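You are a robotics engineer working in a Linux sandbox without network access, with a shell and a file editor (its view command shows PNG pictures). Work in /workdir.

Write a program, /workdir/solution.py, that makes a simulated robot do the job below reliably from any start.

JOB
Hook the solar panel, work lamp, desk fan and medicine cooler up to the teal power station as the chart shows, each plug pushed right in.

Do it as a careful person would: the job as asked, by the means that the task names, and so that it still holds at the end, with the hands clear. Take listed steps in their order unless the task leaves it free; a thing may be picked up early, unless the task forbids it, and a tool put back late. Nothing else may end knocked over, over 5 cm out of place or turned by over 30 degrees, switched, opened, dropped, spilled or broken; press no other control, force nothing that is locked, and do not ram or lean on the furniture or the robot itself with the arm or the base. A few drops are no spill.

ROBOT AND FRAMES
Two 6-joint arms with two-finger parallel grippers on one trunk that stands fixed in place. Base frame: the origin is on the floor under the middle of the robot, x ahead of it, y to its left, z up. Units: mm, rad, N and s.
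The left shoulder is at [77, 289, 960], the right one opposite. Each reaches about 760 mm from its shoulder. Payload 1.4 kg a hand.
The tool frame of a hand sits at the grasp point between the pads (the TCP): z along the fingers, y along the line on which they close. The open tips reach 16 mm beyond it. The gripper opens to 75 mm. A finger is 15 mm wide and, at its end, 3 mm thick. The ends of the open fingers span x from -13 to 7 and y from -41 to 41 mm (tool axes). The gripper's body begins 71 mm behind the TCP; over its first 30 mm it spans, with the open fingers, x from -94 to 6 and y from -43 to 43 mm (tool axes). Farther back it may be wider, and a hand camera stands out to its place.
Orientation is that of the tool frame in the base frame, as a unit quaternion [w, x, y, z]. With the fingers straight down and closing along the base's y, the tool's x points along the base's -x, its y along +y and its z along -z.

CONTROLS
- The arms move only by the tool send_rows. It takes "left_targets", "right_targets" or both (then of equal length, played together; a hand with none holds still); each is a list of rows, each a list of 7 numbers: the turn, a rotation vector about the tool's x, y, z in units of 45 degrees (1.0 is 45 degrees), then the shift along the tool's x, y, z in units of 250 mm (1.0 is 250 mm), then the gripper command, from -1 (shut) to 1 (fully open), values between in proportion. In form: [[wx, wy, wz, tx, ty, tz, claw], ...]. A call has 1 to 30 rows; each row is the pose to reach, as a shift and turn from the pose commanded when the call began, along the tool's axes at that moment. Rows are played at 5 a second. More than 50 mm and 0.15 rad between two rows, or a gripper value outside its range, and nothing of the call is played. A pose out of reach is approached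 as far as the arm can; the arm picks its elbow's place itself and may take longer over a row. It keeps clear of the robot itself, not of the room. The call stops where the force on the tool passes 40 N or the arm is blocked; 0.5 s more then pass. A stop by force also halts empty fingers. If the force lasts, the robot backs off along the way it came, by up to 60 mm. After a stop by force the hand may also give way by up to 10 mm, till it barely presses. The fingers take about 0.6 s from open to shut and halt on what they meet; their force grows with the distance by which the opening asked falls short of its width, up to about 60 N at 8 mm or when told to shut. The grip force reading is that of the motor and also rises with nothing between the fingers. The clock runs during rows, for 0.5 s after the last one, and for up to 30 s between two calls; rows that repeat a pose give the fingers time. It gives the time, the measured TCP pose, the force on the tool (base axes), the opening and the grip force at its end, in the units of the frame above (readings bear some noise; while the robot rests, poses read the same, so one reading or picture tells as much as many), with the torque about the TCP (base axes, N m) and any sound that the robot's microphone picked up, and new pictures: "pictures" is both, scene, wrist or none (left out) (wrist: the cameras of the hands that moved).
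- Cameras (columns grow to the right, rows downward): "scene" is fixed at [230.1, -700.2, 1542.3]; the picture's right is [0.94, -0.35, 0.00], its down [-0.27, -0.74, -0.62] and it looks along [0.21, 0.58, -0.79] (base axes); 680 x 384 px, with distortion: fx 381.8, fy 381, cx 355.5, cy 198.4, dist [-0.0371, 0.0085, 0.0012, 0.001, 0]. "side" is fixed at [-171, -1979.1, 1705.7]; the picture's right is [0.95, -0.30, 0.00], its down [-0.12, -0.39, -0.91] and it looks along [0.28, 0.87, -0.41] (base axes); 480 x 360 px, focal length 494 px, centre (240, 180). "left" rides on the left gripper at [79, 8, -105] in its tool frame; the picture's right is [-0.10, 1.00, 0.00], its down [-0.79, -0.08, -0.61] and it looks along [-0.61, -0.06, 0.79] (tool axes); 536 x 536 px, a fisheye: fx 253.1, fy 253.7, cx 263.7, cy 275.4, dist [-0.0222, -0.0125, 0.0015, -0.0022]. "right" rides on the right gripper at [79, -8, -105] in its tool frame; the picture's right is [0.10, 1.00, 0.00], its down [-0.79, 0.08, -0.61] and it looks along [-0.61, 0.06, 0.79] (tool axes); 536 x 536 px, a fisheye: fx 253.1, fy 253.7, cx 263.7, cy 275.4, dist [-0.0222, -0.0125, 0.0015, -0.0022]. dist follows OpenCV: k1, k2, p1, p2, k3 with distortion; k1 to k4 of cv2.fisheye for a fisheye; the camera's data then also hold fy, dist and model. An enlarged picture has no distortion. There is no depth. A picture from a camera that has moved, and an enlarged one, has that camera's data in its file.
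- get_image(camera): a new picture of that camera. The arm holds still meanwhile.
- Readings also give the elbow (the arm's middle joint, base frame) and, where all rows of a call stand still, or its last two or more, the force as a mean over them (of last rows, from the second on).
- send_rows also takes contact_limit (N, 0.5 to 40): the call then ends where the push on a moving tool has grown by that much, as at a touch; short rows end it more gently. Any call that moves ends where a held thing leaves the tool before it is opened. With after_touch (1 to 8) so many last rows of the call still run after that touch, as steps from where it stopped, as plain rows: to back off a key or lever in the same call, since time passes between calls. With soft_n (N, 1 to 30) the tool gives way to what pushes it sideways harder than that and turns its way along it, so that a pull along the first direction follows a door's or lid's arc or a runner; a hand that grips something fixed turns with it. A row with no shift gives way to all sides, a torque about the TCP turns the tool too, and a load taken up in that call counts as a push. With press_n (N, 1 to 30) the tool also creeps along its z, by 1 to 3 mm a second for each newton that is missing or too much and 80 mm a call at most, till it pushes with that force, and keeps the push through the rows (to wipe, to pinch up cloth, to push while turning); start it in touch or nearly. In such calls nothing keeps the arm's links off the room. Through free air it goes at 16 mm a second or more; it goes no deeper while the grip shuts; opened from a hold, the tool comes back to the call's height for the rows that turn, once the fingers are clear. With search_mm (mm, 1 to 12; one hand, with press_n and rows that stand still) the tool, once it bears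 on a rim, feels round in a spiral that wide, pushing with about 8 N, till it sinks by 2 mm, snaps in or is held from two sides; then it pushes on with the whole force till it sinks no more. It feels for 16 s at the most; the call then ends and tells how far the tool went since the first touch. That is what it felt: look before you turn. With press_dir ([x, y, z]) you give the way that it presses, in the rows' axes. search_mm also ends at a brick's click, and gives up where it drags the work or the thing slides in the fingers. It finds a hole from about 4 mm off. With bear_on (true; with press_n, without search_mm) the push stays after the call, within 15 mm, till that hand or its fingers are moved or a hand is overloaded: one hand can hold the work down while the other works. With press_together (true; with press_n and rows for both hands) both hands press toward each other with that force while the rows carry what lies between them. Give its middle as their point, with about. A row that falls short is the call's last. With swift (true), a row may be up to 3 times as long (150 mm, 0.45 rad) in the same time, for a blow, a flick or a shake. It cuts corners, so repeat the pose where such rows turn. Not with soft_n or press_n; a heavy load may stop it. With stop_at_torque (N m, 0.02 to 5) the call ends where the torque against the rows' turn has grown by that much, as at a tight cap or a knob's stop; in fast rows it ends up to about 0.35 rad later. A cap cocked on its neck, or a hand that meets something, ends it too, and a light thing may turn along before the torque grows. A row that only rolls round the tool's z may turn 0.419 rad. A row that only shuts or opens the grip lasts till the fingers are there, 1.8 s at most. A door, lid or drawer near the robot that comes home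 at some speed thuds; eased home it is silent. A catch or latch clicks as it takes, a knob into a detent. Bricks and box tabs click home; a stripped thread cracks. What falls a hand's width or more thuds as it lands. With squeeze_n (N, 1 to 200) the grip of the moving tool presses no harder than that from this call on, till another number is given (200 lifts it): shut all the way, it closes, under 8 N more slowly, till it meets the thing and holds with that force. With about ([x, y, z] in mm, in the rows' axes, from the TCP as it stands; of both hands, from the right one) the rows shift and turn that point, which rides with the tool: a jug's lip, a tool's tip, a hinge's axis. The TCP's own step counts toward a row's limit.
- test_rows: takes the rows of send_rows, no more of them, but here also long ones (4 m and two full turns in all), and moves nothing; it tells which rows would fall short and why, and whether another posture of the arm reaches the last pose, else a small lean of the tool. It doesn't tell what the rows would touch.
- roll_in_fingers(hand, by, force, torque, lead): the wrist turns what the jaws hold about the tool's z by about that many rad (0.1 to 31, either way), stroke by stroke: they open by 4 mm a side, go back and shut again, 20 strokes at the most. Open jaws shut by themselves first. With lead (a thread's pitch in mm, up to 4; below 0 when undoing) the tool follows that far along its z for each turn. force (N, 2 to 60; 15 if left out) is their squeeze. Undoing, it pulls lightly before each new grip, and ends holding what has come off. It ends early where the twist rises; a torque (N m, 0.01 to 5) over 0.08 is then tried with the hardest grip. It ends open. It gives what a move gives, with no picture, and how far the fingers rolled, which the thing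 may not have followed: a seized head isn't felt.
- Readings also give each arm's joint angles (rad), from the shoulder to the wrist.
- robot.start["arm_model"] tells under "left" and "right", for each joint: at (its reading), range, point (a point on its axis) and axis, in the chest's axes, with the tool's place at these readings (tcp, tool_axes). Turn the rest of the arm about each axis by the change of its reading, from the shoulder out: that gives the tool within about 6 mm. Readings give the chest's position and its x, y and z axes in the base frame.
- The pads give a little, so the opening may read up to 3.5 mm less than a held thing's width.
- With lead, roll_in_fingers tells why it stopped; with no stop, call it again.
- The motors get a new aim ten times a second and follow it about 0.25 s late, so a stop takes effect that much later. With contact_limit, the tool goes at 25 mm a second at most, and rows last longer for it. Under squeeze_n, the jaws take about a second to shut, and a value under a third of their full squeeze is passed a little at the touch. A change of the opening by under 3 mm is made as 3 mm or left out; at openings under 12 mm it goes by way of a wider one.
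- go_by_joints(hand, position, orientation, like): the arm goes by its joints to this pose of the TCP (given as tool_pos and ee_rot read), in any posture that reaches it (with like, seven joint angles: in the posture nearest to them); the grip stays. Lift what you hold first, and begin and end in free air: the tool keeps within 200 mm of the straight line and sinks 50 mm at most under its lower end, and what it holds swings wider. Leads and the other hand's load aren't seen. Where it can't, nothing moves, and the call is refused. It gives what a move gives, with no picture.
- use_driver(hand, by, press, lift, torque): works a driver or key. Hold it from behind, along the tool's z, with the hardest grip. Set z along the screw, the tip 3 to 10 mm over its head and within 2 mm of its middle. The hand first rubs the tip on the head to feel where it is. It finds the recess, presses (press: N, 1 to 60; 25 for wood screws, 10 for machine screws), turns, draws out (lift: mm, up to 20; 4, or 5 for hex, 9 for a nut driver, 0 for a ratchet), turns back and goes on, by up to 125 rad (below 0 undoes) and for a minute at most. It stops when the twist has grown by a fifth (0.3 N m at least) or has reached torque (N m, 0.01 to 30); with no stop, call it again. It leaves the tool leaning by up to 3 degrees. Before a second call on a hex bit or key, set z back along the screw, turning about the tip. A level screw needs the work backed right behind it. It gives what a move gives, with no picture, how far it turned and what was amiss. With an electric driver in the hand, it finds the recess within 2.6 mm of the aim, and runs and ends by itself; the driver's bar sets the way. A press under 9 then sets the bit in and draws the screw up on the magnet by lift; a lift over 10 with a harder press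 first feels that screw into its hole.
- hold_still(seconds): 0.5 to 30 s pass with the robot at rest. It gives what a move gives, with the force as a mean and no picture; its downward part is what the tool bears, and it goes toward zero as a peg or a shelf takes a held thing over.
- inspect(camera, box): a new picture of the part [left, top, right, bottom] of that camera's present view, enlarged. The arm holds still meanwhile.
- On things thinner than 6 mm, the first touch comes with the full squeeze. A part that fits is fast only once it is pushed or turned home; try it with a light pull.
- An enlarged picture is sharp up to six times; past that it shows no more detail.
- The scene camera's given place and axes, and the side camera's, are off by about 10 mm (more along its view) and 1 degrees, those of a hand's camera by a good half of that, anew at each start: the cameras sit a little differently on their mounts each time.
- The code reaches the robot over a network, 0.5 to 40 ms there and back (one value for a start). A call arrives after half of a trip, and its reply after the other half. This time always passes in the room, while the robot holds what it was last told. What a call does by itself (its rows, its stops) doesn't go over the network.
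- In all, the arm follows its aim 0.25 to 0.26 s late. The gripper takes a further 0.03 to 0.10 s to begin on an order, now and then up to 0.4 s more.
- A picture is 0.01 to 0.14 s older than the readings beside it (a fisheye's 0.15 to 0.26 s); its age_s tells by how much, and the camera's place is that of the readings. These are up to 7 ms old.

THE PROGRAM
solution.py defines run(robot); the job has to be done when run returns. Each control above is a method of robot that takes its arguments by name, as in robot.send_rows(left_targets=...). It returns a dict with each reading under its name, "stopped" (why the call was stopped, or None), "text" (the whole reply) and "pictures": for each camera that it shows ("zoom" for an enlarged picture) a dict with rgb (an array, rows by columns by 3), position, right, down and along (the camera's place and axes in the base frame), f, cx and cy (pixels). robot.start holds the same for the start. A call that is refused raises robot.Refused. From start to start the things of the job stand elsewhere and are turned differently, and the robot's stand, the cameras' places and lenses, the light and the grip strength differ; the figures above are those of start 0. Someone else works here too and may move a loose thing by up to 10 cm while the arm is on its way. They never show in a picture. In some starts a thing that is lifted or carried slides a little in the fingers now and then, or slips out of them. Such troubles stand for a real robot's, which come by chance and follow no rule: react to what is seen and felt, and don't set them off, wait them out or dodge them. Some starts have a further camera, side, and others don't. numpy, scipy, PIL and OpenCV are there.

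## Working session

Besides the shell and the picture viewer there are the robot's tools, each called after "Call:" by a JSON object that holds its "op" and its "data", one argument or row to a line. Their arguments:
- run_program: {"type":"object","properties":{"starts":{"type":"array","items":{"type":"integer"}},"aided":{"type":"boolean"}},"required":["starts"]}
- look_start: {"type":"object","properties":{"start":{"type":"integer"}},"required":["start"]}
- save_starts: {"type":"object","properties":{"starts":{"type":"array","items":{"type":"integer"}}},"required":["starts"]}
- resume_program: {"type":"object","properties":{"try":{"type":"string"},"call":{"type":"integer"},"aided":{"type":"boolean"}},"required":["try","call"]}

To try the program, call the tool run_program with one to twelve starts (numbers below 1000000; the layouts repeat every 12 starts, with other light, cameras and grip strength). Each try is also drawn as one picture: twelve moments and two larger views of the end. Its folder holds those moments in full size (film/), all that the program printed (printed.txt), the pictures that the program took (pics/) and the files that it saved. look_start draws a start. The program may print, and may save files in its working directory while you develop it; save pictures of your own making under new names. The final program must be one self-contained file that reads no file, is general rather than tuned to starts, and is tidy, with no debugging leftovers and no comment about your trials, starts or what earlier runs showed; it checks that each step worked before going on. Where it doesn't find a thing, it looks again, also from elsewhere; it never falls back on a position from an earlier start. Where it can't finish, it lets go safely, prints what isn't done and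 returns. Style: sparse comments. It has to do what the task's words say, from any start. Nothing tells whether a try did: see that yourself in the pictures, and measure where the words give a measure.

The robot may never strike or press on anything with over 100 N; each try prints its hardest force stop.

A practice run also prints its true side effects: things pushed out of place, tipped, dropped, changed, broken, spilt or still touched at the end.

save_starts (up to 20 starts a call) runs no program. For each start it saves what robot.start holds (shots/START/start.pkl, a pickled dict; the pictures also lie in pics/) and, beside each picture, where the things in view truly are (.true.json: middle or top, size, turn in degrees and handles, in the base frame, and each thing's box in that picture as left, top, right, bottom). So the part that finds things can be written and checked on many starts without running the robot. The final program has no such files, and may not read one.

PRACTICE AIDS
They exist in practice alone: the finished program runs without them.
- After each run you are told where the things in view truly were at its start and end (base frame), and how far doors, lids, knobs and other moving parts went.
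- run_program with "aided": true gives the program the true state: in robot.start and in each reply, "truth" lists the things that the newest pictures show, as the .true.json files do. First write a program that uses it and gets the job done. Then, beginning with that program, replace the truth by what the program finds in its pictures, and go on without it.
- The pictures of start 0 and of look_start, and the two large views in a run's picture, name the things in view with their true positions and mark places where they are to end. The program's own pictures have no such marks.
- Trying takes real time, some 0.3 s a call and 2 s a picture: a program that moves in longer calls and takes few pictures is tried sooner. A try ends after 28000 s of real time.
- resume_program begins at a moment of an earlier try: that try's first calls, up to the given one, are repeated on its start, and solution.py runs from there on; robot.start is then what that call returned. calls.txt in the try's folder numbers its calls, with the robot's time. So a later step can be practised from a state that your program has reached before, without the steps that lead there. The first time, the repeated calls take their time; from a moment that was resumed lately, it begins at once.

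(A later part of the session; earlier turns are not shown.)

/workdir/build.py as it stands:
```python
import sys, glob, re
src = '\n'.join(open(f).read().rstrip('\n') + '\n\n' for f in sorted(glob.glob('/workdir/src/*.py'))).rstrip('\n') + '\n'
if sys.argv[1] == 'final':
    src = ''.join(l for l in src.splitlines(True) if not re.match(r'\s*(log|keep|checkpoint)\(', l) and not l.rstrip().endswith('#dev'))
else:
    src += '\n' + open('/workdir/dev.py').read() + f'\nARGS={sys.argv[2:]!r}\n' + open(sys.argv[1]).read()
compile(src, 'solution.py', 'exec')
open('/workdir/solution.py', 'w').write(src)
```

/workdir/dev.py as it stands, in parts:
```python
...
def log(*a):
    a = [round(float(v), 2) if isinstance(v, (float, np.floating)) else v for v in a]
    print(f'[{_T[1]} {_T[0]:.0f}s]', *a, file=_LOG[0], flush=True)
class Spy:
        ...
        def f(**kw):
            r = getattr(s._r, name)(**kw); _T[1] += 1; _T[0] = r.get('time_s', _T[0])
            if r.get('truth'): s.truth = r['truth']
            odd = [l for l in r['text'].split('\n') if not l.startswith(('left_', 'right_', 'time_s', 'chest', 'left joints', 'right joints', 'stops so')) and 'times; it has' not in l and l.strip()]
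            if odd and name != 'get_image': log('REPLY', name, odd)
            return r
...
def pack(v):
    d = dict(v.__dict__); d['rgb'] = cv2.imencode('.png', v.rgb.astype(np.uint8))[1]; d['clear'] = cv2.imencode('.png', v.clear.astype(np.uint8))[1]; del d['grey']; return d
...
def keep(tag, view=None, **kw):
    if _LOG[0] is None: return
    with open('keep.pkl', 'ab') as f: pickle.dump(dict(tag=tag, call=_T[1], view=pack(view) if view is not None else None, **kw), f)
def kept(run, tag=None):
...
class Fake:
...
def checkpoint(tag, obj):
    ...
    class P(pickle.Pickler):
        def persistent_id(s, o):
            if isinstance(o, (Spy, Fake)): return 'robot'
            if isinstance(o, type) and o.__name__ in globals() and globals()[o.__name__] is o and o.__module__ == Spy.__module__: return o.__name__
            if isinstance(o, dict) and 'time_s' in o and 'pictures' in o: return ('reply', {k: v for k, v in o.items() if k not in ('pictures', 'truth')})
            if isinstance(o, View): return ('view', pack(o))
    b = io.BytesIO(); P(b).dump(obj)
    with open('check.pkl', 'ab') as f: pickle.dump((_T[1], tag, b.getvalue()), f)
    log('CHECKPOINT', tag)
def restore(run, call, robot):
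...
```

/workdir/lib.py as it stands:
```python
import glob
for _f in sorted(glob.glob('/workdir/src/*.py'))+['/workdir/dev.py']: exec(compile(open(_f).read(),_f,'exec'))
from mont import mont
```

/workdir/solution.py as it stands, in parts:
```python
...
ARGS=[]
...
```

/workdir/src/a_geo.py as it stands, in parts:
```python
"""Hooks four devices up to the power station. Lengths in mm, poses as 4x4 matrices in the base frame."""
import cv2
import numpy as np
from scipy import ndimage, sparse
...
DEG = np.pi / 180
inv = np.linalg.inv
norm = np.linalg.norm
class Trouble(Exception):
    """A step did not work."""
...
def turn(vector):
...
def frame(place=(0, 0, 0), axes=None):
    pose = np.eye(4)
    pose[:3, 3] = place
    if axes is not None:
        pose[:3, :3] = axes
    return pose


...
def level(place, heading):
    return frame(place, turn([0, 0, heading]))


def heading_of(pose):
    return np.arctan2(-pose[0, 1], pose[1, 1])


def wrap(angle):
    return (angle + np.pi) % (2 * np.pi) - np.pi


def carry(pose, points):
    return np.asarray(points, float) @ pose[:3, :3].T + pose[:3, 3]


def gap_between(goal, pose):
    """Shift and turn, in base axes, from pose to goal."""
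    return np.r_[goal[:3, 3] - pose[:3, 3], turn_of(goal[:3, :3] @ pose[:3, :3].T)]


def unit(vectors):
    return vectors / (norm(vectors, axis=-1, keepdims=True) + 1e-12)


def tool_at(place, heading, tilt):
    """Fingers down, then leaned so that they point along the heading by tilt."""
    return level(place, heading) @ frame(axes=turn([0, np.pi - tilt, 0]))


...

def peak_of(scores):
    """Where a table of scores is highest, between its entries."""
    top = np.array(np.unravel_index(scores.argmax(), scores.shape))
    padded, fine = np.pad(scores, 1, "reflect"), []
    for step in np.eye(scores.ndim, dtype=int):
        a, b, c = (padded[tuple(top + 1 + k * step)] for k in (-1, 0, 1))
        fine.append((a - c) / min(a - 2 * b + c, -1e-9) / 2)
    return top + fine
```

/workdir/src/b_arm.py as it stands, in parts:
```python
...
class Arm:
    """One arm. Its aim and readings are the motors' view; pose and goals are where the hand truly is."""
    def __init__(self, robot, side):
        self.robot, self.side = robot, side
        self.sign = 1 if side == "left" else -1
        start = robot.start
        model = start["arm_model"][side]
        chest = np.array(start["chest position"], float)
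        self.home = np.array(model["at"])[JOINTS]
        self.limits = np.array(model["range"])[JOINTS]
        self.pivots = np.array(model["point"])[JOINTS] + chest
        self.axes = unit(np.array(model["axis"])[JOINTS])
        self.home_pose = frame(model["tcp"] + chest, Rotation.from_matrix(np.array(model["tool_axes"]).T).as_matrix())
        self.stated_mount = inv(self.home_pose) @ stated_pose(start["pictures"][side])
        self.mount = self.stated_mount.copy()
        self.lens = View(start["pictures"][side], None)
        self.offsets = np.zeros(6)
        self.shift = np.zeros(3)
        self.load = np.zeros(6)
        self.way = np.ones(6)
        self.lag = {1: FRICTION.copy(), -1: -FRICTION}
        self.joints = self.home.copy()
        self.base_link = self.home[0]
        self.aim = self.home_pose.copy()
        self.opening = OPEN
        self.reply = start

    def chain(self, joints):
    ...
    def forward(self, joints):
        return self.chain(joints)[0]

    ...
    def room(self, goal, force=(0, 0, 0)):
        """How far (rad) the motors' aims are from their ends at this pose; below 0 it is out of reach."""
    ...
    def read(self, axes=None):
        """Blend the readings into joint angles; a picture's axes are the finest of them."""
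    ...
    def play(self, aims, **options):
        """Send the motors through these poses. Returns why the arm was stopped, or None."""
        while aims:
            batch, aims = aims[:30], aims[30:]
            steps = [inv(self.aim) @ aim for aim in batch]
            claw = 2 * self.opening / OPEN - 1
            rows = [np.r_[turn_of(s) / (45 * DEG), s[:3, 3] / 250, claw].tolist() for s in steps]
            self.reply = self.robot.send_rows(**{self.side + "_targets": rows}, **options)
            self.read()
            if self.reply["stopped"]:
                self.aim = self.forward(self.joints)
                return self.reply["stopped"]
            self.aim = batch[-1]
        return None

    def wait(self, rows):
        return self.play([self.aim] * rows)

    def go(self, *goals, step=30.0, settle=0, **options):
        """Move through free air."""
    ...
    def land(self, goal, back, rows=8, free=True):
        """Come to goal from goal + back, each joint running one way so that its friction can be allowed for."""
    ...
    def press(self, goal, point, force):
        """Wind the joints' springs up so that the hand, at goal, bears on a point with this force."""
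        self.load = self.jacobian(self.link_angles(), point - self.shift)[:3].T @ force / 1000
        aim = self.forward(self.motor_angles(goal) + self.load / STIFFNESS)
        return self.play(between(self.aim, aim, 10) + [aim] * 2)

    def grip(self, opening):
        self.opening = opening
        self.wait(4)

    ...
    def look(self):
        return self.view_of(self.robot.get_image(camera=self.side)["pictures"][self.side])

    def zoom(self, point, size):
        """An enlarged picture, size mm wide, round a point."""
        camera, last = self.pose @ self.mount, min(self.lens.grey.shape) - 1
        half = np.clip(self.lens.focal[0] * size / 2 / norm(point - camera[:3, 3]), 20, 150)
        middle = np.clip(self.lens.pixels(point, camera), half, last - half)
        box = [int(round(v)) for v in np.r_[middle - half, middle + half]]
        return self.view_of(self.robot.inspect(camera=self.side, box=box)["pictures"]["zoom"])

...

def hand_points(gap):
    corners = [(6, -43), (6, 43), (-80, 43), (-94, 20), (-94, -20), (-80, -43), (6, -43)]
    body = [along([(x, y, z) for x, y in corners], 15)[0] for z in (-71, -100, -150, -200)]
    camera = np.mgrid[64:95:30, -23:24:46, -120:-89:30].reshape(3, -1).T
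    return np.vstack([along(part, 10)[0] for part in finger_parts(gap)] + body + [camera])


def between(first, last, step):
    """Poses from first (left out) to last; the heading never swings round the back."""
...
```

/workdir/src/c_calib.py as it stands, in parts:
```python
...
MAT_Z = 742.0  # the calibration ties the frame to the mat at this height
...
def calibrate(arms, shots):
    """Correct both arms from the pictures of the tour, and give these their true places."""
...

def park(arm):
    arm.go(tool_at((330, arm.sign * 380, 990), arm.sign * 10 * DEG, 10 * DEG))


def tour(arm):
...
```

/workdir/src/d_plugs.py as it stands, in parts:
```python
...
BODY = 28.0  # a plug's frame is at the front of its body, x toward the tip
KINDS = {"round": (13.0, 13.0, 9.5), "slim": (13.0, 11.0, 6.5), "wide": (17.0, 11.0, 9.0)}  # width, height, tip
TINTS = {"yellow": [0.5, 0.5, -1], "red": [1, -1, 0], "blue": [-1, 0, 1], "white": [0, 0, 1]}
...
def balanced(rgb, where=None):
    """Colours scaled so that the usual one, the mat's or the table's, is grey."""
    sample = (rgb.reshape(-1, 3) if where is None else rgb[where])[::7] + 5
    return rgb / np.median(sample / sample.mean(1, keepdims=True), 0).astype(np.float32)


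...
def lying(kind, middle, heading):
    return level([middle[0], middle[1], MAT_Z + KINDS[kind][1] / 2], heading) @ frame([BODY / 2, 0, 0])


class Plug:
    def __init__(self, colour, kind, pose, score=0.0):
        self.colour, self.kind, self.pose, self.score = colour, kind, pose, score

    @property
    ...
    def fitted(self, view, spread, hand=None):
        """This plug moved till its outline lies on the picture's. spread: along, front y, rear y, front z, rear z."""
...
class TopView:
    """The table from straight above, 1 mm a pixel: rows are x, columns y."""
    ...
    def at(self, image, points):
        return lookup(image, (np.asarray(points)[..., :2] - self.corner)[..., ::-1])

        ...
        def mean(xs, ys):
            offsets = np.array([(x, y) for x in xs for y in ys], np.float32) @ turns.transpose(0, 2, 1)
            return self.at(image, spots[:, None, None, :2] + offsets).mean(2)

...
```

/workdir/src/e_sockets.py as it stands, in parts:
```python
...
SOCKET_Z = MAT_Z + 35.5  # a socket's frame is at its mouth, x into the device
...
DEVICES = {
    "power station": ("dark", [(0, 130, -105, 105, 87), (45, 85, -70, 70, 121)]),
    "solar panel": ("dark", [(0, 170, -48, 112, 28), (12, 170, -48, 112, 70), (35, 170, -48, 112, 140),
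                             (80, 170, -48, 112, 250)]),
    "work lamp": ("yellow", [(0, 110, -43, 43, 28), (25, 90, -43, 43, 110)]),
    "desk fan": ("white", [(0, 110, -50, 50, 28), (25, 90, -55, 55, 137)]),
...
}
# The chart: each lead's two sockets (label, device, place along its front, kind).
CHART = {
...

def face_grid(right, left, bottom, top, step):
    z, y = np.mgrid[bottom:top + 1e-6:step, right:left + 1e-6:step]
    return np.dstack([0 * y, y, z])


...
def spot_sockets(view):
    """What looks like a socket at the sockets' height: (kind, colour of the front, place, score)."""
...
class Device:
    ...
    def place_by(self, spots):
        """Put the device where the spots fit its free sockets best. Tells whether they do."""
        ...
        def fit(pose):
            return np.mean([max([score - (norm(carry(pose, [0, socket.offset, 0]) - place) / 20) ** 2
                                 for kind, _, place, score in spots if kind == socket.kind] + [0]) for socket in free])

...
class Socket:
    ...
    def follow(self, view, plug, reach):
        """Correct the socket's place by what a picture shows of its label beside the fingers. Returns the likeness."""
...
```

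```bash
cd /workdir; cat > src/f_job.py <<'E'
# ---------------------------------------------------------------- the job

TILT = 43 * DEG  # the hand's body clears a device's front, and its camera the mat
PARTED = 32.0
CARRY_Z = MAT_Z + 70
HIGH_Z = MAT_Z + 160
SPAN = 398.0  # between a lead's plugs when one begins to drag the other
PUSHES = [6, 9, 12, 15, 18, 21, 24, 27, 30, 33]
PECKS = [(0, 0), (0, 1.3), (0, -1.3), (1.4, 0), (-1.4, 0)]


def grasp_of(kind, tilt=TILT, flip=0, roll=0.0, lift=0.7):
    """The hand's pose in the frame of a lying plug, its fingertips lift over the mat."""
    height = 5.5 * np.sin(tilt) + 15.7 * np.cos(tilt) + lift + 17 * abs(roll) - KINDS[kind][1] / 2
    middle = level([-BODY / 2, 0, 0], flip * np.pi) @ frame(axes=turn([roll, 0, 0]))
    return middle @ tool_at((-17.6 * np.sin(tilt), 0, height), 0, tilt)


def slanted(push):
    """The devices are light: a push that also bears down keeps them from sliding."""
    return np.array([push, 0, -2 - 0.85 * max(push - 8, 0)])


def trail(tail, first, last):
    """Where a lead's tail comes to lie when its head is moved from first to last."""
    for head in np.linspace(first, last, 15):
        tail = head + unit(tail - head) * min(norm(tail - head), SPAN)
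    return tail


class Job:
    def __init__(self, robot):
        self.arms = [Arm(robot, side) for side in ("left", "right")]
        self.devices = {name: Device(name) for name in DEVICES}
        self.station = self.devices["power station"]
        self.sockets = [Socket(label, self.devices[name], *rest) for label, name, *rest in CHART]
        self.area = self.top = None

    def lead(self, colour):
        """A lead's sockets: the device's, then the station's."""
        return [socket for socket in self.sockets if socket.colour == colour]

    # ------------------------------------------------------------ moving

    def distance(self, points):
        return np.min([device.distance(points) for device in self.devices.values() if device.pose is not None]
                      + [np.full(points.shape[:-1], 200)], 0)

    def clearance(self, pose, gap=PARTED):
        return self.distance(carry(pose, hand_points(gap))).min()

    def can(self, arm, pose):
        return arm.room(pose) > 0.08 and self.clearance(pose) > 5 and arm.room(frame([0, 0, 55]) @ pose) > 0.03

    def travel(self, arm, goal, height, **options):
        """Go to goal by way of this height, drawing back from the devices as far as it takes."""
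        for other in self.arms:
            if other is not arm and norm(other.pose[:3, 3] - parking(other)[:3, 3]) > 120:
                self.travel_alone(other, parking(other), HIGH_Z)
        self.travel_alone(arm, goal, height, **options)

    def travel_alone(self, arm, goal, height, **options):
        ends = [arm.pose, goal]
        margin = min(15, *(self.clearance(pose) - 1 for pose in ends))
        for back in (0, 20, 40, 70, 100):
            route = [frame([-back, 0, max(height - pose[2, 3], 0)]) @ pose for pose in ends] + [goal]
            poses = [pose for a, b in zip(ends[:1] + route, route) for pose in between(a, b, 20)]
            if min(map(self.clearance, poses)) > margin:
                break
        arm.go(*route, **options)

    def nearer_arm(self, y):
        return self.arms[0] if y > 0 else self.arms[1]

    # ------------------------------------------------------------ looking

    def prepare(self):
        self.arms[1].go(parking(self.arms[1]))
        shots = tour(self.arms[0]) + tour(self.arms[1])
        [keep('tour', v, side=a.side) for a, v in shots]  #dev
        calibrate(self.arms, shots)
        top = TopView([view for _, view in shots if view.pose[2, 2] < -0.7])
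        places = [plug.middle[:2] for colour in TINTS for plug in top.plugs(colour)[:2]
                  if plug.score > (0.92 if colour == "white" else 0.85)]
        if len(places) < 3:
            raise Trouble("the leads were not found")
        self.area = np.array([np.min(places, 0), np.max(places, 0)])
        log('area', self.area.ravel(), len(places))
        for arm in self.arms:
            arm.opening = PARTED

    def find_devices(self, wanted):
        """Look along the row for these devices' sockets; a second time from other places."""
        spots = []
        for x, shift in ((self.area[0, 0] + 50, 0), (self.area[0, 0] + 10, 75)):
            posts = np.linspace(self.area[1, 1] - 100, self.area[0, 1] + 100, 5)
            if len(wanted) == 1 and wanted[0].pose is not None:
                posts = wanted[0].pose[1, 3] + np.array([50, -50])
            for y in posts + shift:
                arm = self.nearer_arm(y)
                self.travel(arm, tool_at((x, y, MAT_Z + 128), 0, 38 * DEG), MAT_Z + 128, settle=2)
                view = arm.zoom(np.array([x + 160, y - shift / 2, SOCKET_Z]), 330)
                keep('front', view)
                spots += spot_sockets(view)
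            missing = []
            for device in wanted:
                own = [spot for spot in spots if device is self.station or self.station.pose is None
                       or self.station.distance(spot[2]) > 25]
                if not device.place_by(own):
                    missing.append(device.name)
            if not missing:
                return
        raise Trouble("not found: " + ", ".join(missing))

    def look_from_above(self, x, y, z):
        arm = self.nearer_arm(y)
        pose = tool_at((x + 60, y, z), 0, 10 * DEG)
        while self.clearance(pose) < 30 or arm.room(pose) < 0.1 < pose[0, 3] - 300:
            pose[0, 3] -= 10
        self.travel(arm, pose, HIGH_Z, settle=2)
        return arm

    def survey(self):
        posts = np.linspace(self.area[1, 1] - 60, self.area[0, 1] + 60, 4)
        views = [self.look_from_above(self.area[:, 0].mean(), y, MAT_Z + 200).look() for y in posts]
        self.top = TopView(views)
        [keep('top', v) for v in views]  #dev
        fronts = sorted(tuple(carry(device.pose, [0, y, 0])[1::-1]) for device in self.devices.values()
                        for y in device.boxes[0][2:4])
        x, y, _ = self.top.grid.transpose(2, 0, 1)
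        self.open_ground = (x < np.interp(y, *np.transpose(fronts)) - 4) & (x > self.area[0, 0] - 100)

    def examine(self, plug):
        """The plug as a close look shows it, of the kind that fits best."""
        view = self.look_from_above(*plug.middle[:2], HIGH_Z).zoom(plug.middle, 110)
        near = TopView([view], plug.middle[:2] + [[-60], [60]])
        rough = near.plugs(plug.colour, norm(near.grid - plug.middle, axis=2) < 20) or [plug]
        guesses = [Plug(plug.colour, kind, lying(kind, rough[0].middle, heading_of(rough[0].pose)))
                   for kind in {socket.kind for socket in self.lead(plug.colour) if not socket.done}]
        fits = [guess.fitted(view, [2, 2, 2, 0.3, 0.3]) for guess in guesses]
        best = max(fits, key=lambda fit: fit.score)
        beside = [(x, side * y, 0) for x in range(-28, 1, 2) for side in (1, -1)
                  for y in np.arange(KINDS[best.kind][0] / 2 + 4, 21)]
        best.crowded = np.sum(near.at(np.max(list(near.maps.values()), 0), carry(best.pose, beside)) > 0.6) > 8
        keep('plug', view, colour=plug.colour, kind=best.kind, pose=best.pose)
        log('examine', plug.colour, plug.middle[:2], plug.score, '->', best.middle, round(heading_of(best.pose) / DEG), rough[0].score, [(f.kind, round(f.score, 2)) for f in fits], 'crowded' * int(best.crowded))
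        return best

    def loose_plugs(self, colour):
        """What the survey shows of a lead's loose plugs, best first."""
        seated = [carry(socket.pose, [-10, 0, -30]) for socket in self.lead(colour) if socket.done]
        return [plug for plug in self.top.plugs(colour, self.open_ground)
                if all(norm(plug.middle - place) > 30 for place in seated)]

    def find_plugs(self, colour):
        found, count = [], sum(not socket.done for socket in self.lead(colour))
        for rough in self.loose_plugs(colour):
            plug = self.examine(rough)
            if plug.score > 0.6 and all(norm(plug.middle - other.middle) > 10 for other in found):
                found.append(plug)
            if len(found) == count:
                break
        if not found:
            raise Trouble(f"no loose {colour} plug was found")
        return found

    def measure(self, arm, socket):
        for _ in range(2):
            views = []
            for y in (90 * arm.sign, 0):
                self.travel(arm, socket.pose @ tool_at((-75, y, 60), 0, 40 * DEG), MAT_Z + 90, settle=2)
                views.insert(0, arm.zoom(socket.pose[:3, 3], 130))
                keep('face', views[0], label=socket.label, pose=socket.pose)
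            if socket.measure(views):
                return
            self.find_devices([socket.device])
        raise Trouble(f"the socket {socket.label} was not found")

    # ------------------------------------------------------------ planning

    def pushers(self, socket):
        """The arms that can push a plug into this socket, the better one first."""
        rooms = {arm: arm.room(socket.pose @ grasp_of(socket.kind), slanted(25)) for arm in self.arms}
        least = np.clip(max(rooms.values()), 0, 0.3)
        return [arm for arm in sorted(rooms, key=rooms.get, reverse=True) if rooms[arm] >= least]

    def across(self, colour, place):
        """How far a place lies from the station's middle toward this lead's device."""
        middle = self.station.pose[1, 3]
        return (place[1] - middle) * np.sign(self.lead(colour)[0].pose[1, 3] - middle)

    def lane(self, socket, points):
        """Whether these points will lie under the cord from this socket."""
        x, y, _ = np.moveaxis(carry(inv(socket.pose), points), -1, 0)
        toward = np.sign(self.lead(socket.colour)[0].pose[1, 3] - self.station.pose[1, 3])
        return (np.abs(y - toward * (x / 25) ** 2) < 24) & (x > -190)

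    def plan_move(self, plug, socket, tail, keep_free=None):
        """An arm, a grasp and a free spot to lay the plug on so that it can be taken to its socket from there."""
        lift = 4.5 if plug.crowded else 1.0
        grasps = [grasp_of(plug.kind, tilt * DEG, flip, roll * DEG, lift)
                  for roll in (0, 12, -12) for tilt in (0, 20, 43) for flip in (0, 1)]
        holds = [(arm, grasp) for grasp in grasps for arm in self.arms if self.can(arm, plug.pose @ grasp)]
        taken = np.max([image for colour, image in self.top.maps.items() if colour != plug.colour], 0) > 0.6
        if keep_free:
            taken |= self.lane(keep_free, self.top.grid)
        space = ndimage.distance_transform_edt(~taken & self.open_ground).astype(np.float32)
        anchors = [carry(other.pose, [-BODY / 2, 0, 0])[:2] for other in self.lead(plug.colour) if other.done]
        here, options = plug.middle[:2], []
        (x0, y0), (x1, y1) = self.area + [[0, -25], [0, 25]]
        for spot in np.mgrid[x0:x1:12, y0:y1:61j].reshape(2, -1).T:
            merit = min(self.top.at(space, spot), 40) - 0.02 * norm(spot - here)
            end = anchors[0] if anchors else here if tail is None else trail(tail.middle[:2], here, spot)
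            if anchors and norm(spot - end) > SPAN - 50 or norm(spot - here) < 40 * plug.crowded:
                continue
            if tail is not None:
                merit += min(self.top.at(space, end), 40) + 0.6 * min(self.across(plug.colour, end) + 35, 0)
            pulled = min(norm(spot - here) / 150, 1) * unit(spot - end) + 0.3 * plug.pose[:2, 0]
            for heading in np.arange(-120, 121, 15) * DEG:
                bend = wrap(heading - np.arctan2(pulled[1], pulled[0]))
                options.append((merit - 8 * bend ** 2, spot, heading))
        pushers = self.pushers(socket)
        for merit, spot, heading in sorted(options, key=lambda option: -option[0]) if holds else []:
            picks = [lying(plug.kind, spot, heading + swing * DEG) @ grasp_of(plug.kind) for swing in (-18, 18)]
            if any(all(self.can(arm, pick) for pick in picks) for arm in pushers):
                pose = lying(plug.kind, spot, heading)
                for arm, grasp in holds:
                    swing = heading_of(pose @ grasp) - heading_of(plug.pose @ grasp)
                    if abs(swing) < 150 * DEG and self.can(arm, pose @ grasp):
                        log('plan', arm.side, 'to', spot, round(heading / DEG), 'merit', merit, 'tail', None if tail is None else trail(tail.middle[:2], here, spot), 'tool z', (plug.pose @ grasp)[:3, 2], len(holds))
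                        return arm, grasp, pose
        raise Trouble(f"the {plug.colour} plug lies out of reach")

    # ------------------------------------------------------------ handling

    def pick(self, arm, plug, grasp):
        goal = plug.pose @ grasp
        self.travel(arm, frame([0, 0, 45]) @ goal, MAT_Z + 100)
        arm.land(frame([0, 0, 16]) @ goal, (0, 0, 20), 5)
        arm.land(goal, (0, 0, 20), 6, free=False)
        log('down', gap_between(arm.pose, goal)[:3], gap_between(arm.pose, goal)[3:] / DEG)
        arm.grip(0)
        log('grip', arm.gap, gap_between(arm.pose, goal)[:3])
        if abs(arm.gap + 1 - KINDS[plug.kind][0]) > 1.3:
            raise Trouble(f"the fingers did not close on the {plug.colour} plug alone")
        hand = arm.pose
        x, _, z = carry(inv(hand), plug.pose[:3, 3])
        ahead = unit(hand[:3, :3].T @ plug.pose[:3, 0] * [1, 0, 1])
        left = np.array([0, np.sign(grasp[1, 1]), 0])
        arm.held = frame([x, 0, z], np.c_[ahead, left, np.cross(ahead, left)])
        arm.rest_z = goal[2, 3]

    def lay(self, arm, goal):
        self.travel(arm, frame([0, 0, 25]) @ goal, CARRY_Z, step=16)
        arm.land(frame([0, 0, 1]) @ goal, (0, 0, 20), 6, free=False)
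        self.let_go(arm)

    def let_go(self, arm):
        arm.held = None
        arm.grip(PARTED)
        hand = arm.pose
        if hand[2, 3] < CARRY_Z:
            arm.go(frame(-18 * hand[:3, 2]) @ hand, frame([0, 0, 45] - 22 * hand[:3, 2]) @ hand, step=12)

    def sight(self, arm, plug, socket, reach):
        """See how the plug sits in the fingers and where the socket is, in one picture."""
        view = arm.zoom(carry(socket.pose, [-20, 0, 4]), 110)
        hand = arm.pose
        seen = Plug(plug.colour, plug.kind, hand @ arm.held).fitted(view, [1.5, 0.4, 0.4, 3, 5], hand)
        keep('own', view, colour=plug.colour, kind=plug.kind, pose=seen.pose, hand=hand, held=arm.held, S=socket.pose)
        log('sight', seen.score, gap_between(frame(), inv(seen.pose) @ hand @ arm.held) / [1, 1, 1, DEG, DEG, DEG])
        if seen.score < 0.55:
            raise Trouble(f"the {plug.colour} plug has slid in the fingers")
        arm.held = inv(hand) @ seen.pose
        if socket.follow(view, seen, reach) < 0.5:
            raise Trouble(f"the socket {socket.label} is not where it was")

    def seat_pose(self, arm, socket, place):
        """The hand's pose with the plug's tip at this place in the socket's frame."""
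        tip = frame([KINDS[socket.kind][2], 0, 0])
        usual = tool_at((0, 0, 0), 0, TILT)
        pitch = np.arcsin((usual @ arm.held)[2, 0])
        if abs(pitch) > 8 * DEG:
            raise Trouble(f"the {socket.colour} plug has turned in the fingers")
        hand = tool_at((0, 0, 0), 0, TILT - np.clip(pitch, -6 * DEG, 1.5 * DEG))
        return socket.pose @ frame(place - (hand @ arm.held @ tip)[:3, 3]) @ hand

    def tip_place(self, arm, socket):
        return carry(inv(socket.pose) @ arm.pose @ arm.held, [KINDS[socket.kind][2], 0, 0])

    def bear(self, arm, socket, force):
        tip = self.tip_place(arm, socket)
        return arm.press(self.seat_pose(arm, socket, tip), carry(socket.pose, tip), socket.pose[:3, :3] @ force)

    def push_home(self, arm, socket):
        """Push harder step by step. Tells whether the plug snapped in."""
        depths, snapped = [], False
        for push in PUSHES:
            stop = self.bear(arm, socket, slanted(push))
            depths.append(self.tip_place(arm, socket)[0])
            log('push', push, self.tip_place(arm, socket), arm.force, arm.heard)
            snapped = "snap" in arm.heard
            if snapped or stop or depths[-1] > KINDS[socket.kind][2] + 6:
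                break
        self.bear(arm, socket, slanted(push / 2))
        self.bear(arm, socket, np.zeros(3))
        return snapped

    def insert(self, arm, plug, socket):
        self.travel(arm, self.seat_pose(arm, socket, (-45, 0, 8)), CARRY_Z, step=16, settle=2)
        self.sight(arm, plug, socket, 7)
        for y, z in PECKS:
            arm.land(self.seat_pose(arm, socket, (-7, y, z)), -20 * socket.pose[:3, 0])
            log('rehearsal', self.tip_place(arm, socket))
            self.sight(arm, plug, socket, 3)
            arm.heard = ""
            arm.land(self.seat_pose(arm, socket, (1.5, y, z)), -20 * socket.pose[:3, 0], free=False)
            log('landed', (y, z), self.tip_place(arm, socket), gap_between(arm.pose, self.seat_pose(arm, socket, (0, 0, 0)))[3:] / DEG, 'clear', self.clearance(self.seat_pose(arm, socket, (KINDS[plug.kind][2], 0, 0)), 13))
            if self.push_home(arm, socket):
                keep('seated', arm.zoom(carry(socket.pose, [-20, 0, 4]), 110), colour=plug.colour, kind=plug.kind, pose=arm.pose @ arm.held, hand=arm.pose, S=socket.pose)
                self.let_go(arm)
                socket.done = True
                return
            keep('missed', arm.zoom(carry(socket.pose, [-20, 0, 4]), 110), colour=plug.colour, kind=plug.kind, pose=arm.pose @ arm.held, hand=arm.pose, S=socket.pose)
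            for pull in (4, 8, 12, 16):
                if self.tip_place(arm, socket)[0] > -1:
                    self.bear(arm, socket, slanted(pull) * [-1, 1, 1])
            arm.go(self.seat_pose(arm, socket, (-25, 0, 0)), step=8)
        raise Trouble(f"the {plug.colour} plug did not go into {socket.label}")

    def free_hands(self):
        """Lay down what a hand holds, right under it, and lift the hand clear."""
        for arm in self.arms:
            if arm.held is not None and arm.gap > 7:
                goal = arm.pose
                goal[2, 3] = arm.rest_z + 2
                while self.clearance(goal) < 45 and goal[0, 3] > self.area[0, 0]:
                    goal[0, 3] -= 5
                arm.go(frame([0, 0, max(arm.pose[2, 3] - goal[2, 3], 0)]) @ goal, goal, step=10, settle=1)
            if arm.opening < PARTED or arm.pose[2, 3] < CARRY_Z:
                self.let_go(arm)

    # ------------------------------------------------------------ the steps

    def advance(self, socket):
        """Do the next thing that this socket needs: clear the way, bring its lead over, or plug it in."""
        self.survey()
        colour, keep_free = socket.colour, None
        for other in self.sockets:
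            if socket.device is self.station and other.colour != socket.colour and not other.done:
                if any(plug.score > 0.7 and self.lane(socket, plug.middle) for plug in self.loose_plugs(other.colour)):
                    colour, keep_free = other.colour, socket
        plugs = sorted(self.find_plugs(colour), key=lambda plug: -self.across(colour, plug.middle))
        behind = len(plugs) == 2 and self.across(colour, plugs[1].middle) < -90
        fitting = [plug for plug in plugs if plug.kind == socket.kind]
        plug = plugs[0] if behind or keep_free or not fitting else fitting[0]
        if keep_free and not behind:
            plug = max(plugs, key=lambda plug: self.lane(socket, plug.middle))
        if fitting and not (behind or keep_free or plug.crowded):
            for arm in self.pushers(socket):
                if self.can(arm, plug.pose @ grasp_of(plug.kind)):
                    log('INSERT', socket.label, arm.side)
                    self.measure(arm, socket)
                    self.pick(arm, plug, grasp_of(plug.kind))
                    return self.insert(arm, plug, socket)
        target = next(other for other in self.lead(colour) if other.kind == plug.kind and not other.done)
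        tail = next((other for other in plugs if other is not plug), None)
        log('MOVE', colour, plug.kind, 'behind' * int(behind), 'in the way' * bool(keep_free))
        arm, grasp, pose = self.plan_move(plug, target, tail, keep_free)
        self.pick(arm, plug, grasp)
        self.lay(arm, pose @ grasp)

    def work(self):
        for socket in self.sockets:
            for _ in range(5):
                if socket.done:
                    break
                checkpoint(socket.label, self)
                try:
                    self.advance(socket)
                except Trouble as trouble:
                    log('TROUBLE', trouble)
                    self.free_hands()
E
python3 - <<'E'
import re
p='/workdir/src/e_sockets.py';s=open(p).read()
a=s.index("# The chart:");b=s.index("def face_grid")
s=s[:a]+'''# The chart, in the order of work: label, device, place along its front, kind of plug, lead.
CHART = [
    ("SOLAR OUT", "solar panel", 0, "round", "yellow"), ("SOLAR IN", "power station", 75, "round", "yellow"),
    ("12 V IN", "medicine cooler", 0, "round", "red"), ("12 V OUT", "power station", -75, "round", "red"),
    ("LAMP 5 V", "work lamp", 0, "slim", "white"), ("FAN 5 V", "desk fan", 0, "slim", "blue"),
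    ("USB 1", "power station", 25, "wide", "white"), ("USB 2", "power station", -25, "wide", "blue"),
]


'''+s[b:]
open(p,'w').write(s)
p='/workdir/src/c_calib.py';s=open(p).read()
s=s.replace('''def park(arm):
    arm.go(tool_at((330, arm.sign * 380, 990), arm.sign * 10 * DEG, 10 * DEG))
''','''def parking(arm):
    return tool_at((330, arm.sign * 400, 990), arm.sign * 10 * DEG, 10 * DEG)
''').replace("    park(arm)\n","    arm.go(parking(arm))\n")
open(p,'w').write(s)
p='/workdir/src/b_arm.py';s=open(p).read()
s=s.replace('''        self.reply = start
''','''        self.reply, self.heard = start, ""
        self.held = self.rest_z = None  # a held plug's pose in the hand; the hand's height with it on the mat
''')
s=s.replace('''            self.read()
            if self.reply["stopped"]:
                self.aim = self.forward(self.joints)
                return self.reply["stopped"]
            self.aim = batch[-1]
''','''            self.read()
            self.heard += self.reply.get("heard") or ""
            self.aim = self.forward(self.joints) if self.reply["stopped"] else batch[-1]
            if self.held is not None and self.gap < 7:
                self.held = None
                raise Trouble(f"the plug slipped out of the {self.side} hand")
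            if self.reply["stopped"]:
                return self.reply["stopped"]
''')
s=s.replace("def hand_points(gap):","@cache\ndef hand_points(gap):")
open(p,'w').write(s)
p='/workdir/src/a_geo.py';s=open(p).read()
s=s.replace('import cv2\n','from functools import cache\n\nimport cv2\n').replace("\n\n\n\n\ndef peak_of","\n\n\ndef peak_of")
open(p,'w').write(s)
p='/workdir/src/d_plugs.py';s=open(p).read()
s=s.replace("(rgb.reshape(-1, 3) if where is None else rgb[where])","(rgb[where] if np.any(where) else rgb.reshape(-1, 3))")
s=s.replace("colour, kind, pose, score\n","colour, kind, pose, score\n        self.crowded = False\n")
open(p,'w').write(s)
E
cat > e4.py <<'E'
def run(robot):
    robot=Spy(robot);t=time.time()
    try:
        if ARGS:
            job=restore(ARGS[0],int(ARGS[1]),robot)
        else:
            keep('start',start=robot.start)
            job=Job(robot);job.prepare();checkpoint('prepared',job)
        if job.station.pose is None: job.find_devices(list(job.devices.values()))
        job.work()
        print('left:',[s.label for s in job.sockets if not s.done])
    except Exception: log(traceback.format_exc());print('CRASH')
    log('END real',time.time()-t)
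E
python3 - <<'E'
p='/workdir/dev.py';s=open(p).read()
s=s.replace("            if isinstance(o, View): return ('view', pack(o))\n","            if isinstance(o, View): return ('view', pack(o))\n            if isinstance(o, TopView): return ('reply', None)\n")
open(p,'w').write(s)
E
cat > t5.py <<'E'
from lib import *
run='005_start2'
st=kept(run,'start')[0]['start'];job=Job(Fake(st));A={a.side:a for a in job.arms}
shots=[(A[k['side']],k['view']) for k in kept(run,'tour')]
calibrate(job.arms,shots)
print(set(k['tag'] for k in kept(run)))
job.top=TopView([v for _,v in shots if v.pose[2,2]<-.7])
spots=[]
for k in kept(run):
    if k['view'] is not None and k['view'].bend is None and k['tag']!='tour':
        t=time.time();s=spot_sockets(k['view']);spots+=s;print(k['tag'],len(s),round(time.time()-t,2))
for d in job.devices.values():
    d.place_by([s for s in spots if d is job.station or job.station.distance(s[2])>25])
job.area=np.array([[332,-412],[462,392.]])
fronts = sorted(tuple(carry(device.pose, [0, y, 0])[1::-1]) for device in job.devices.values() for y in device.boxes[0][2:4])
x, y, _ = job.top.grid.transpose(2, 0, 1)
job.open_ground = (x < np.interp(y, *np.transpose(fronts)) - 4) & (x > job.area[0, 0] - 100)
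for s in job.sockets: print(s.label,[a.side for a in job.pushers(s)],job.clearance(s.pose@grasp_of(s.kind)))
for c in TINTS:
    ps=sorted(job.loose_plugs(c)[:2],key=lambda p:-job.across(c,p.middle))
    t=time.time();job.plan_move(ps[0],job.lead(c)[0],ps[1]);print(c,ps[0].middle,time.time()-t)
E
python3 t5.py
```

```text
[0 0s] calib 4496 0.16 2.18 [(array([ 0.02,  0.57, -0.12, -1.32,  0.82, -0.09]), array([  88.55,    6.37, -115.45]), array([-6.03, -1.82,  5.98])), (array([-0.16,  0.49, -0.13, -0.97, -0.97,  1.69]), array([  79.22,   -7.14, -103.44]), array([-3.29, -2.24,  4.2 ]))]
{'tour', 'start', 'front', 'conv', 'frontz'}
frontz 25 0.36
frontz 35 0.33
frontz 36 0.36
conv 47 0.36
conv 19 0.34
conv 5 0.32
frontz 28 0.27
frontz 38 0.27
frontz 37 0.28
conv 36 0.29
conv 20 0.29
conv 6 0.28
[0 0s] place power station (array([521.57, -10.7 ]), -6, np.float64(0.87))
[0 0s] place solar panel (array([538.89, 272.31]), 0, np.float64(0.86))
[0 0s] place work lamp (array([550.91, 154.2 ]), 0, np.float64(0.95))
[0 0s] place desk fan (array([ 502.15, -200.96]), 0, np.float64(0.99))
[0 0s] place medicine cooler (array([ 500.46, -331.61]), 0, np.float64(0.97))
SOLAR OUT ['left'] 9.191012421590017
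SOLAR IN ['left', 'right'] 6.304209879163875
12 V IN ['right'] 5.498980538475727
12 V OUT ['right', 'left'] 6.304209879163975
LAMP 5 V ['left'] 9.191012421590017
FAN 5 V ['right'] 9.19101242158996
USB 1 ['left', 'right'] 6.849171770845967
USB 2 ['left', 'right'] 6.849171770845875
[0 0s] plan left to [356. 417.] 90 merit 64.3 tail [348.24  19.08] tool z [-0. -0. -1.] 18
yellow [332.  -32.  748.5] 0.2780721187591553
[0 0s] plan right to [ 404.   -422.77] -90 merit 54.33 tail [419.61 -25.07] tool z [ 0.  0. -1.] 17
red [396.  -58.  748.5] 0.27959775924682617
[0 0s] plan right to [ 416.   -380.07] -75 merit 43.5 tail [410.97  17.9 ] tool z [ 0.  0. -1.] 17
blue [404.   18.  747.5] 0.6944663524627686
[0 0s] plan left to [452.  374.3] 75 merit 65.42 tail [456.36 -23.68] tool z [-0. -0. -1.] 12
white [452.   18.  747.5] 0.3040435314178467
```

```bash
cd /workdir; python3 build.py e4.py
```

```text
(no output)
```

Call:
{"op": "run_program", "data": {
  "starts": [1]
}}

```text
start 1: the program ran to its end; ended at 1703 s after 934 calls; force stops 4, the hardest at 40 N; side effects: none; picture: runs/014_start1/film.png
truly, at the start (base frame, mm): yellow lead middle [350.0, -252.0, 744.0]; yellow round plug middle [351.0, -63.0, 748.0], turned 0.0 degrees; yellow round plug middle [349.0, -441.0, 748.0], turned 180.0 degrees; white lead middle [425.0, -243.0, 744.0]; white slim plug middle [428.0, -56.0, 747.0], turned -1.0 degrees; white wide plug middle [422.0, -432.0, 747.0], turned 179.0 degrees; blue lead middle [421.0, 198.0, 744.0]; blue wide plug middle [418.0, 387.0, 747.0], turned 1.0 degrees; blue slim plug middle [424.0, 11.0, 747.0], turned -179.0 degrees; red lead middle [353.0, 196.0, 744.0]; red round plug middle [355.0, 385.0, 748.0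], turned -1.0 degrees; red round plug middle [350.0, 7.0, 748.0], turned 179.0 degrees; teal power station middle [579.0, -30.0, 819.0], turned -90.0 degrees; desk fan middle [592.0, -212.0, 827.0], turned -86.0 degrees; work lamp middle [613.0, 138.0, 814.0], turned -90.0 degrees; medicine cooler middle [598.0, -370.0, 804.0], turned -92.0 degrees
truly, at the end (base frame, mm): yellow lead middle [439.0, 197.0, 760.0]; yellow round plug middle [535.0, 275.0, 780.0], turned -92.0 degrees; yellow round plug middle [499.0, 44.0, 780.0], turned -90.0 degrees; white lead middle [345.0, 203.0, 745.0]; white slim plug middle [346.0, 404.0, 747.0], turned -1.0 degrees; white wide plug middle [372.0, -3.0, 749.0], turned -162.0 degrees; blue lead middle [404.0, -80.0, 754.0]; blue wide plug middle [420.0, 86.0, 748.0], turned -10.0 degrees; blue slim plug middle [521.0, -216.0, 779.0], turned -88.0 degrees; red lead middle [419.0, -190.0, 756.0]; red round plug middle [410.0, 0.0, 751.0], turned -3.0 degrees; red round plug middle [506.0, -350.0, 780.0], turned -91.0 degrees; penlight box middle [405.0, -665.0, 757.0], turned 1.0 degrees; battery box middle [420.0, -745.0, 755.0], turned -3.0 degrees; gauze box middle [410.0, -585.0, 759.0], turned 3.0 degrees; address label middle [590.0, -620.0, 815.0], turned -90.0 degrees
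truly, parts that move: brown carton left bottom flap turns from 90 (shut) to 0 (open) degrees: 0 at the start, 0 to 0 on the way, 0 at the end
left: ['12 V OUT', 'LAMP 5 V', 'USB 1', 'USB 2']
```

```bash
cd /workdir; wc runs/014_start1/log.txt; grep -E "CHECKPOINT|TROUBLE|MOVE|INSERT|plan|REPLY|END|snap" runs/014_start1/log.txt | cut -c1-200 | head -120
```

```text
  636 10126 56321 runs/014_start1/log.txt
[51 71s] CHECKPOINT prepared
[62 98s] CHECKPOINT SOLAR OUT
[76 122s] MOVE yellow round behind 
[76 122s] plan left to [366. 323.] 75 merit 38.99 tail [351.29 -74.73] tool z [ 0.  0. -1.] 18
[86 149s] CHECKPOINT SOLAR OUT
[100 178s] MOVE yellow round  
[100 178s] plan left to [414.   264.33] 60 merit 55.64 tail [334.12 -80.84] tool z [ 0.    0.01 -1.  ] 17
[108 197s] CHECKPOINT SOLAR OUT
[123 226s] INSERT SOLAR OUT left
[142 261s] REPLY send_rows ['heard: snap']
[142 261s] push 18 [11.26 -2.18  1.14] [-11.59   0.86   3.11] snap
[147 268s] CHECKPOINT SOLAR IN
[158 289s] INSERT SOLAR IN left
[177 327s] REPLY send_rows ['heard: snap']
[177 327s] push 15 [ 9.76  0.66 -0.82] [-13.45   1.75   5.13] snap
[182 334s] CHECKPOINT 12 V IN
[196 361s] MOVE red round behind 
[196 361s] plan right to [ 354.   -454.33] -90 merit 70.75 tail [349.77 -56.36] tool z [-0. -0. -1.] 18
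[205 385s] CHECKPOINT 12 V IN
[219 412s] INSERT 12 V IN right
[250 467s] REPLY send_rows ['stopped in row 9 (right hand): the arm was blocked; the commanded pose is now the measured one']
[290 530s] REPLY send_rows ['stopped in row 9 (right hand): the arm was blocked; the commanded pose is now the measured one']
[293 534s] TROUBLE the red plug has turned in the fingers
[296 540s] CHECKPOINT 12 V IN
[310 565s] MOVE red round  
[310 565s] plan right to [ 366. -469.] -75 merit 77.62 tail [362.7  -71.01] tool z [ 0.28 -0.19 -0.94] 5
[318 583s] CHECKPOINT 12 V IN
[332 609s] INSERT 12 V IN right
[350 643s] REPLY send_rows ['heard: snap']
[350 643s] push 18 [ 9.52 -0.48 -1.53] [-14.87   1.1    5.91] snap
[355 650s] CHECKPOINT 12 V OUT
[367 672s] INSERT 12 V OUT right
[411 744s] REPLY send_rows ['stopped in row 3 (right hand): the force on the tool passed its limit at 40 N (the readings are from after the stop); the commanded pose is now the measured one']
[432 780s] REPLY send_rows ['stopped in row 2 (right hand): the force on the tool passed its limit at 40 N (the readings are from after the stop); the commanded pose is now the measured one']
[442 801s] TROUBLE the socket 12 V OUT is not where it was
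[445 807s] CHECKPOINT 12 V OUT
[457 830s] INSERT 12 V OUT right
[467 845s] TROUBLE the red plug has turned in the fingers
[470 850s] CHECKPOINT 12 V OUT
[482 873s] INSERT 12 V OUT right
[492 888s] TROUBLE the red plug has turned in the fingers
[495 893s] CHECKPOINT 12 V OUT
[507 916s] INSERT 12 V OUT right
[517 930s] TROUBLE the red plug has turned in the fingers
[520 935s] CHECKPOINT 12 V OUT
[532 959s] INSERT 12 V OUT right
[542 973s] TROUBLE the red plug has turned in the fingers
[545 978s] CHECKPOINT LAMP 5 V
[561 1011s] REPLY send_rows ['the left forearm leant on something, up to 32 N', 'stopped in row 12 (left hand): the arm was blocked (forearm on something outside); the commanded pose is now the measur
[562 1013s] REPLY send_rows ['the left forearm leant on something, up to 32 N', 'hardest press of base, trunk or arm so far: 32 N', 'stopped in row 7 (left hand): the arm was blocked (forearm on somet
[563 1016s] REPLY send_rows ['the left forearm leant on something, up to 36 N', 'hardest press of base, trunk or arm so far: 33 N', 'stopped in row 9 (left hand): the arm was blocked (forearm on somet
[563 1016s] TROUBLE the left arm was stopped in row 9 (left hand): the arm was blocked (forearm on something outside); the commanded pose is now the measured one
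[563 1016s] CHECKPOINT LAMP 5 V
[564 1019s] REPLY send_rows ['the left forearm leant on something, up to 19 N', 'hardest press of base, trunk or arm so far: 33 N']
[566 1022s] REPLY send_rows ['hardest press of base, trunk or arm so far: 33 N']
[568 1026s] REPLY send_rows ['hardest press of base, trunk or arm so far: 33 N']
[569 1029s] REPLY send_rows ['hardest press of base, trunk or arm so far: 33 N']
[571 1032s] REPLY send_rows ['hardest press of base, trunk or arm so far: 33 N']
[573 1035s] REPLY send_rows ['hardest press of base, trunk or arm so far: 33 N']
[575 1039s] REPLY send_rows ['hardest press of base, trunk or arm so far: 33 N']
[577 1043s] REPLY send_rows ['hardest press of base, trunk or arm so far: 33 N']
[578 1046s] REPLY send_rows ['the left forearm leant on something, up to 43 N', 'hardest press of base, trunk or arm so far: 33 N', 'stopped in row 11 (left hand): the arm was blocked; the commanded p
[579 1047s] REPLY send_rows ['the left forearm leant on something, up to 31 N', 'hardest press of base, trunk or arm so far: 33 N', 'stopped in row 5 (left hand): the arm was blocked; the commanded po
[580 1049s] REPLY send_rows ['the left forearm leant on something, up to 32 N', 'hardest press of base, trunk or arm so far: 33 N', 'stopped in row 7 (left hand): the arm was blocked (forearm on somet
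[580 1049s] TROUBLE the left arm was stopped in row 7 (left hand): the arm was blocked (forearm on something outside); the commanded pose is now the measured one
[580 1049s] CHECKPOINT LAMP 5 V
[581 1052s] REPLY send_rows ['hardest press of base, trunk or arm so far: 33 N']
[583 1055s] REPLY send_rows ['hardest press of base, trunk or arm so far: 33 N']
[585 1059s] REPLY send_rows ['hardest press of base, trunk or arm so far: 33 N']
[586 1062s] REPLY send_rows ['hardest press of base, trunk or arm so far: 33 N']
[588 1065s] REPLY send_rows ['hardest press of base, trunk or arm so far: 33 N']
[590 1068s] REPLY send_rows ['hardest press of base, trunk or arm so far: 33 N']
[592 1072s] REPLY send_rows ['hardest press of base, trunk or arm so far: 33 N']
[594 1076s] REPLY send_rows ['hardest press of base, trunk or arm so far: 33 N']
[595 1078s] REPLY send_rows ['the left forearm leant on something, up to 28 N', 'hardest press of base, trunk or arm so far: 33 N', 'stopped in row 9 (left hand): the arm was blocked; the commanded po
[596 1080s] REPLY send_rows ['the left forearm leant on something, up to 13 N', 'hardest press of base, trunk or arm so far: 33 N', 'stopped in row 3 (left hand): the arm was blocked; the commanded po
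[597 1081s] REPLY send_rows ['the left forearm leant on something, up to 18 N', 'hardest press of base, trunk or arm so far: 33 N', 'stopped in row 4 (left hand): the arm was blocked; the commanded po
[597 1081s] TROUBLE the left arm was stopped in row 4 (left hand): the arm was blocked; the commanded pose is now the measured one
[597 1081s] CHECKPOINT LAMP 5 V
[598 1084s] REPLY send_rows ['hardest press of base, trunk or arm so far: 33 N']
[600 1087s] REPLY send_rows ['hardest press of base, trunk or arm so far: 33 N']
[602 1090s] REPLY send_rows ['hardest press of base, trunk or arm so far: 33 N']
[603 1094s] REPLY send_rows ['hardest press of base, trunk or arm so far: 33 N']
[605 1096s] REPLY send_rows ['hardest press of base, trunk or arm so far: 33 N']
[607 1099s] REPLY send_rows ['hardest press of base, trunk or arm so far: 33 N']
[609 1104s] REPLY send_rows ['hardest press of base, trunk or arm so far: 33 N']
[611 1108s] REPLY send_rows ['hardest press of base, trunk or arm so far: 33 N']
[612 1110s] REPLY send_rows ['the left forearm leant on something, up to 36 N', 'hardest press of base, trunk or arm so far: 33 N', 'stopped in row 10 (left hand): the arm was blocked; the commanded p
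[613 1111s] REPLY send_rows ['the left forearm leant on something, up to 24 N', 'hardest press of base, trunk or arm so far: 33 N', 'stopped in row 4 (left hand): the arm was blocked; the commanded po
[614 1113s] REPLY send_rows ['the left forearm leant on something, up to 30 N', 'hardest press of base, trunk or arm so far: 33 N', 'stopped in row 5 (left hand): the arm was blocked; the commanded po
[614 1113s] TROUBLE the left arm was stopped in row 5 (left hand): the arm was blocked; the commanded pose is now the measured one
[614 1113s] CHECKPOINT LAMP 5 V
[615 1116s] REPLY send_rows ['hardest press of base, trunk or arm so far: 33 N']
[617 1119s] REPLY send_rows ['hardest press of base, trunk or arm so far: 33 N']
[619 1122s] REPLY send_rows ['hardest press of base, trunk or arm so far: 33 N']
[620 1126s] REPLY send_rows ['hardest press of base, trunk or arm so far: 33 N']
[622 1128s] REPLY send_rows ['hardest press of base, trunk or arm so far: 33 N']
[624 1131s] REPLY send_rows ['hardest press of base, trunk or arm so far: 33 N']
[626 1136s] REPLY send_rows ['hardest press of base, trunk or arm so far: 33 N']
[628 1140s] REPLY send_rows ['hardest press of base, trunk or arm so far: 33 N']
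[629 1142s] REPLY send_rows ['the left forearm leant on something, up to 49 N', 'hardest press of base, trunk or arm so far: 33 N', 'stopped in row 9 (left hand): the arm was blocked; the commanded po
[630 1143s] REPLY send_rows ['the left forearm leant on something, up to 17 N', 'hardest press of base, trunk or arm so far: 33 N', 'stopped in row 3 (left hand): the arm was blocked; the commanded po
[631 1144s] REPLY send_rows ['the left forearm leant on something, up to 15 N', 'hardest press of base, trunk or arm so far: 33 N', 'stopped in row 5 (left hand): the arm was blocked (forearm on somet
[631 1144s] TROUBLE the left arm was stopped in row 5 (left hand): the arm was blocked (forearm on something outside); the commanded pose is now the measured one
[631 1144s] CHECKPOINT FAN 5 V
[632 1147s] REPLY send_rows ['hardest press of base, trunk or arm so far: 33 N']
[634 1150s] REPLY send_rows ['hardest press of base, trunk or arm so far: 33 N']
[636 1154s] REPLY send_rows ['hardest press of base, trunk or arm so far: 33 N']
[637 1157s] REPLY send_rows ['hardest press of base, trunk or arm so far: 33 N']
[639 1160s] REPLY send_rows ['hardest press of base, trunk or arm so far: 33 N']
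[641 1163s] REPLY send_rows ['hardest press of base, trunk or arm so far: 33 N']
[642 1167s] REPLY send_rows ['hardest press of base, trunk or arm so far: 33 N']
[644 1171s] REPLY send_rows ['hardest press of base, trunk or arm so far: 33 N']
[645 1171s] MOVE blue slim behind 
[645 1171s] plan right to [ 342. -425.] -90 merit 63.9 tail [386.37 -29.48] tool z [ 0. -0. -1.] 16
[646 1174s] REPLY send_rows ['hardest press of base, trunk or arm so far: 33 N']
[647 1179s] REPLY send_rows ['hardest press of base, trunk or arm so far: 33 N']
[648 1180s] REPLY send_rows ['hardest press of base, trunk or arm so far: 33 N']
[649 1183s] REPLY send_rows ['hardest press of base, trunk or arm so far: 33 N']
[650 1184s] REPLY send_rows ['hardest press of base, trunk or arm so far: 33 N', 'stopped in row 3 (right hand): the force on the tool passed its limit at 40 N (the readings are from after the stop); 
```

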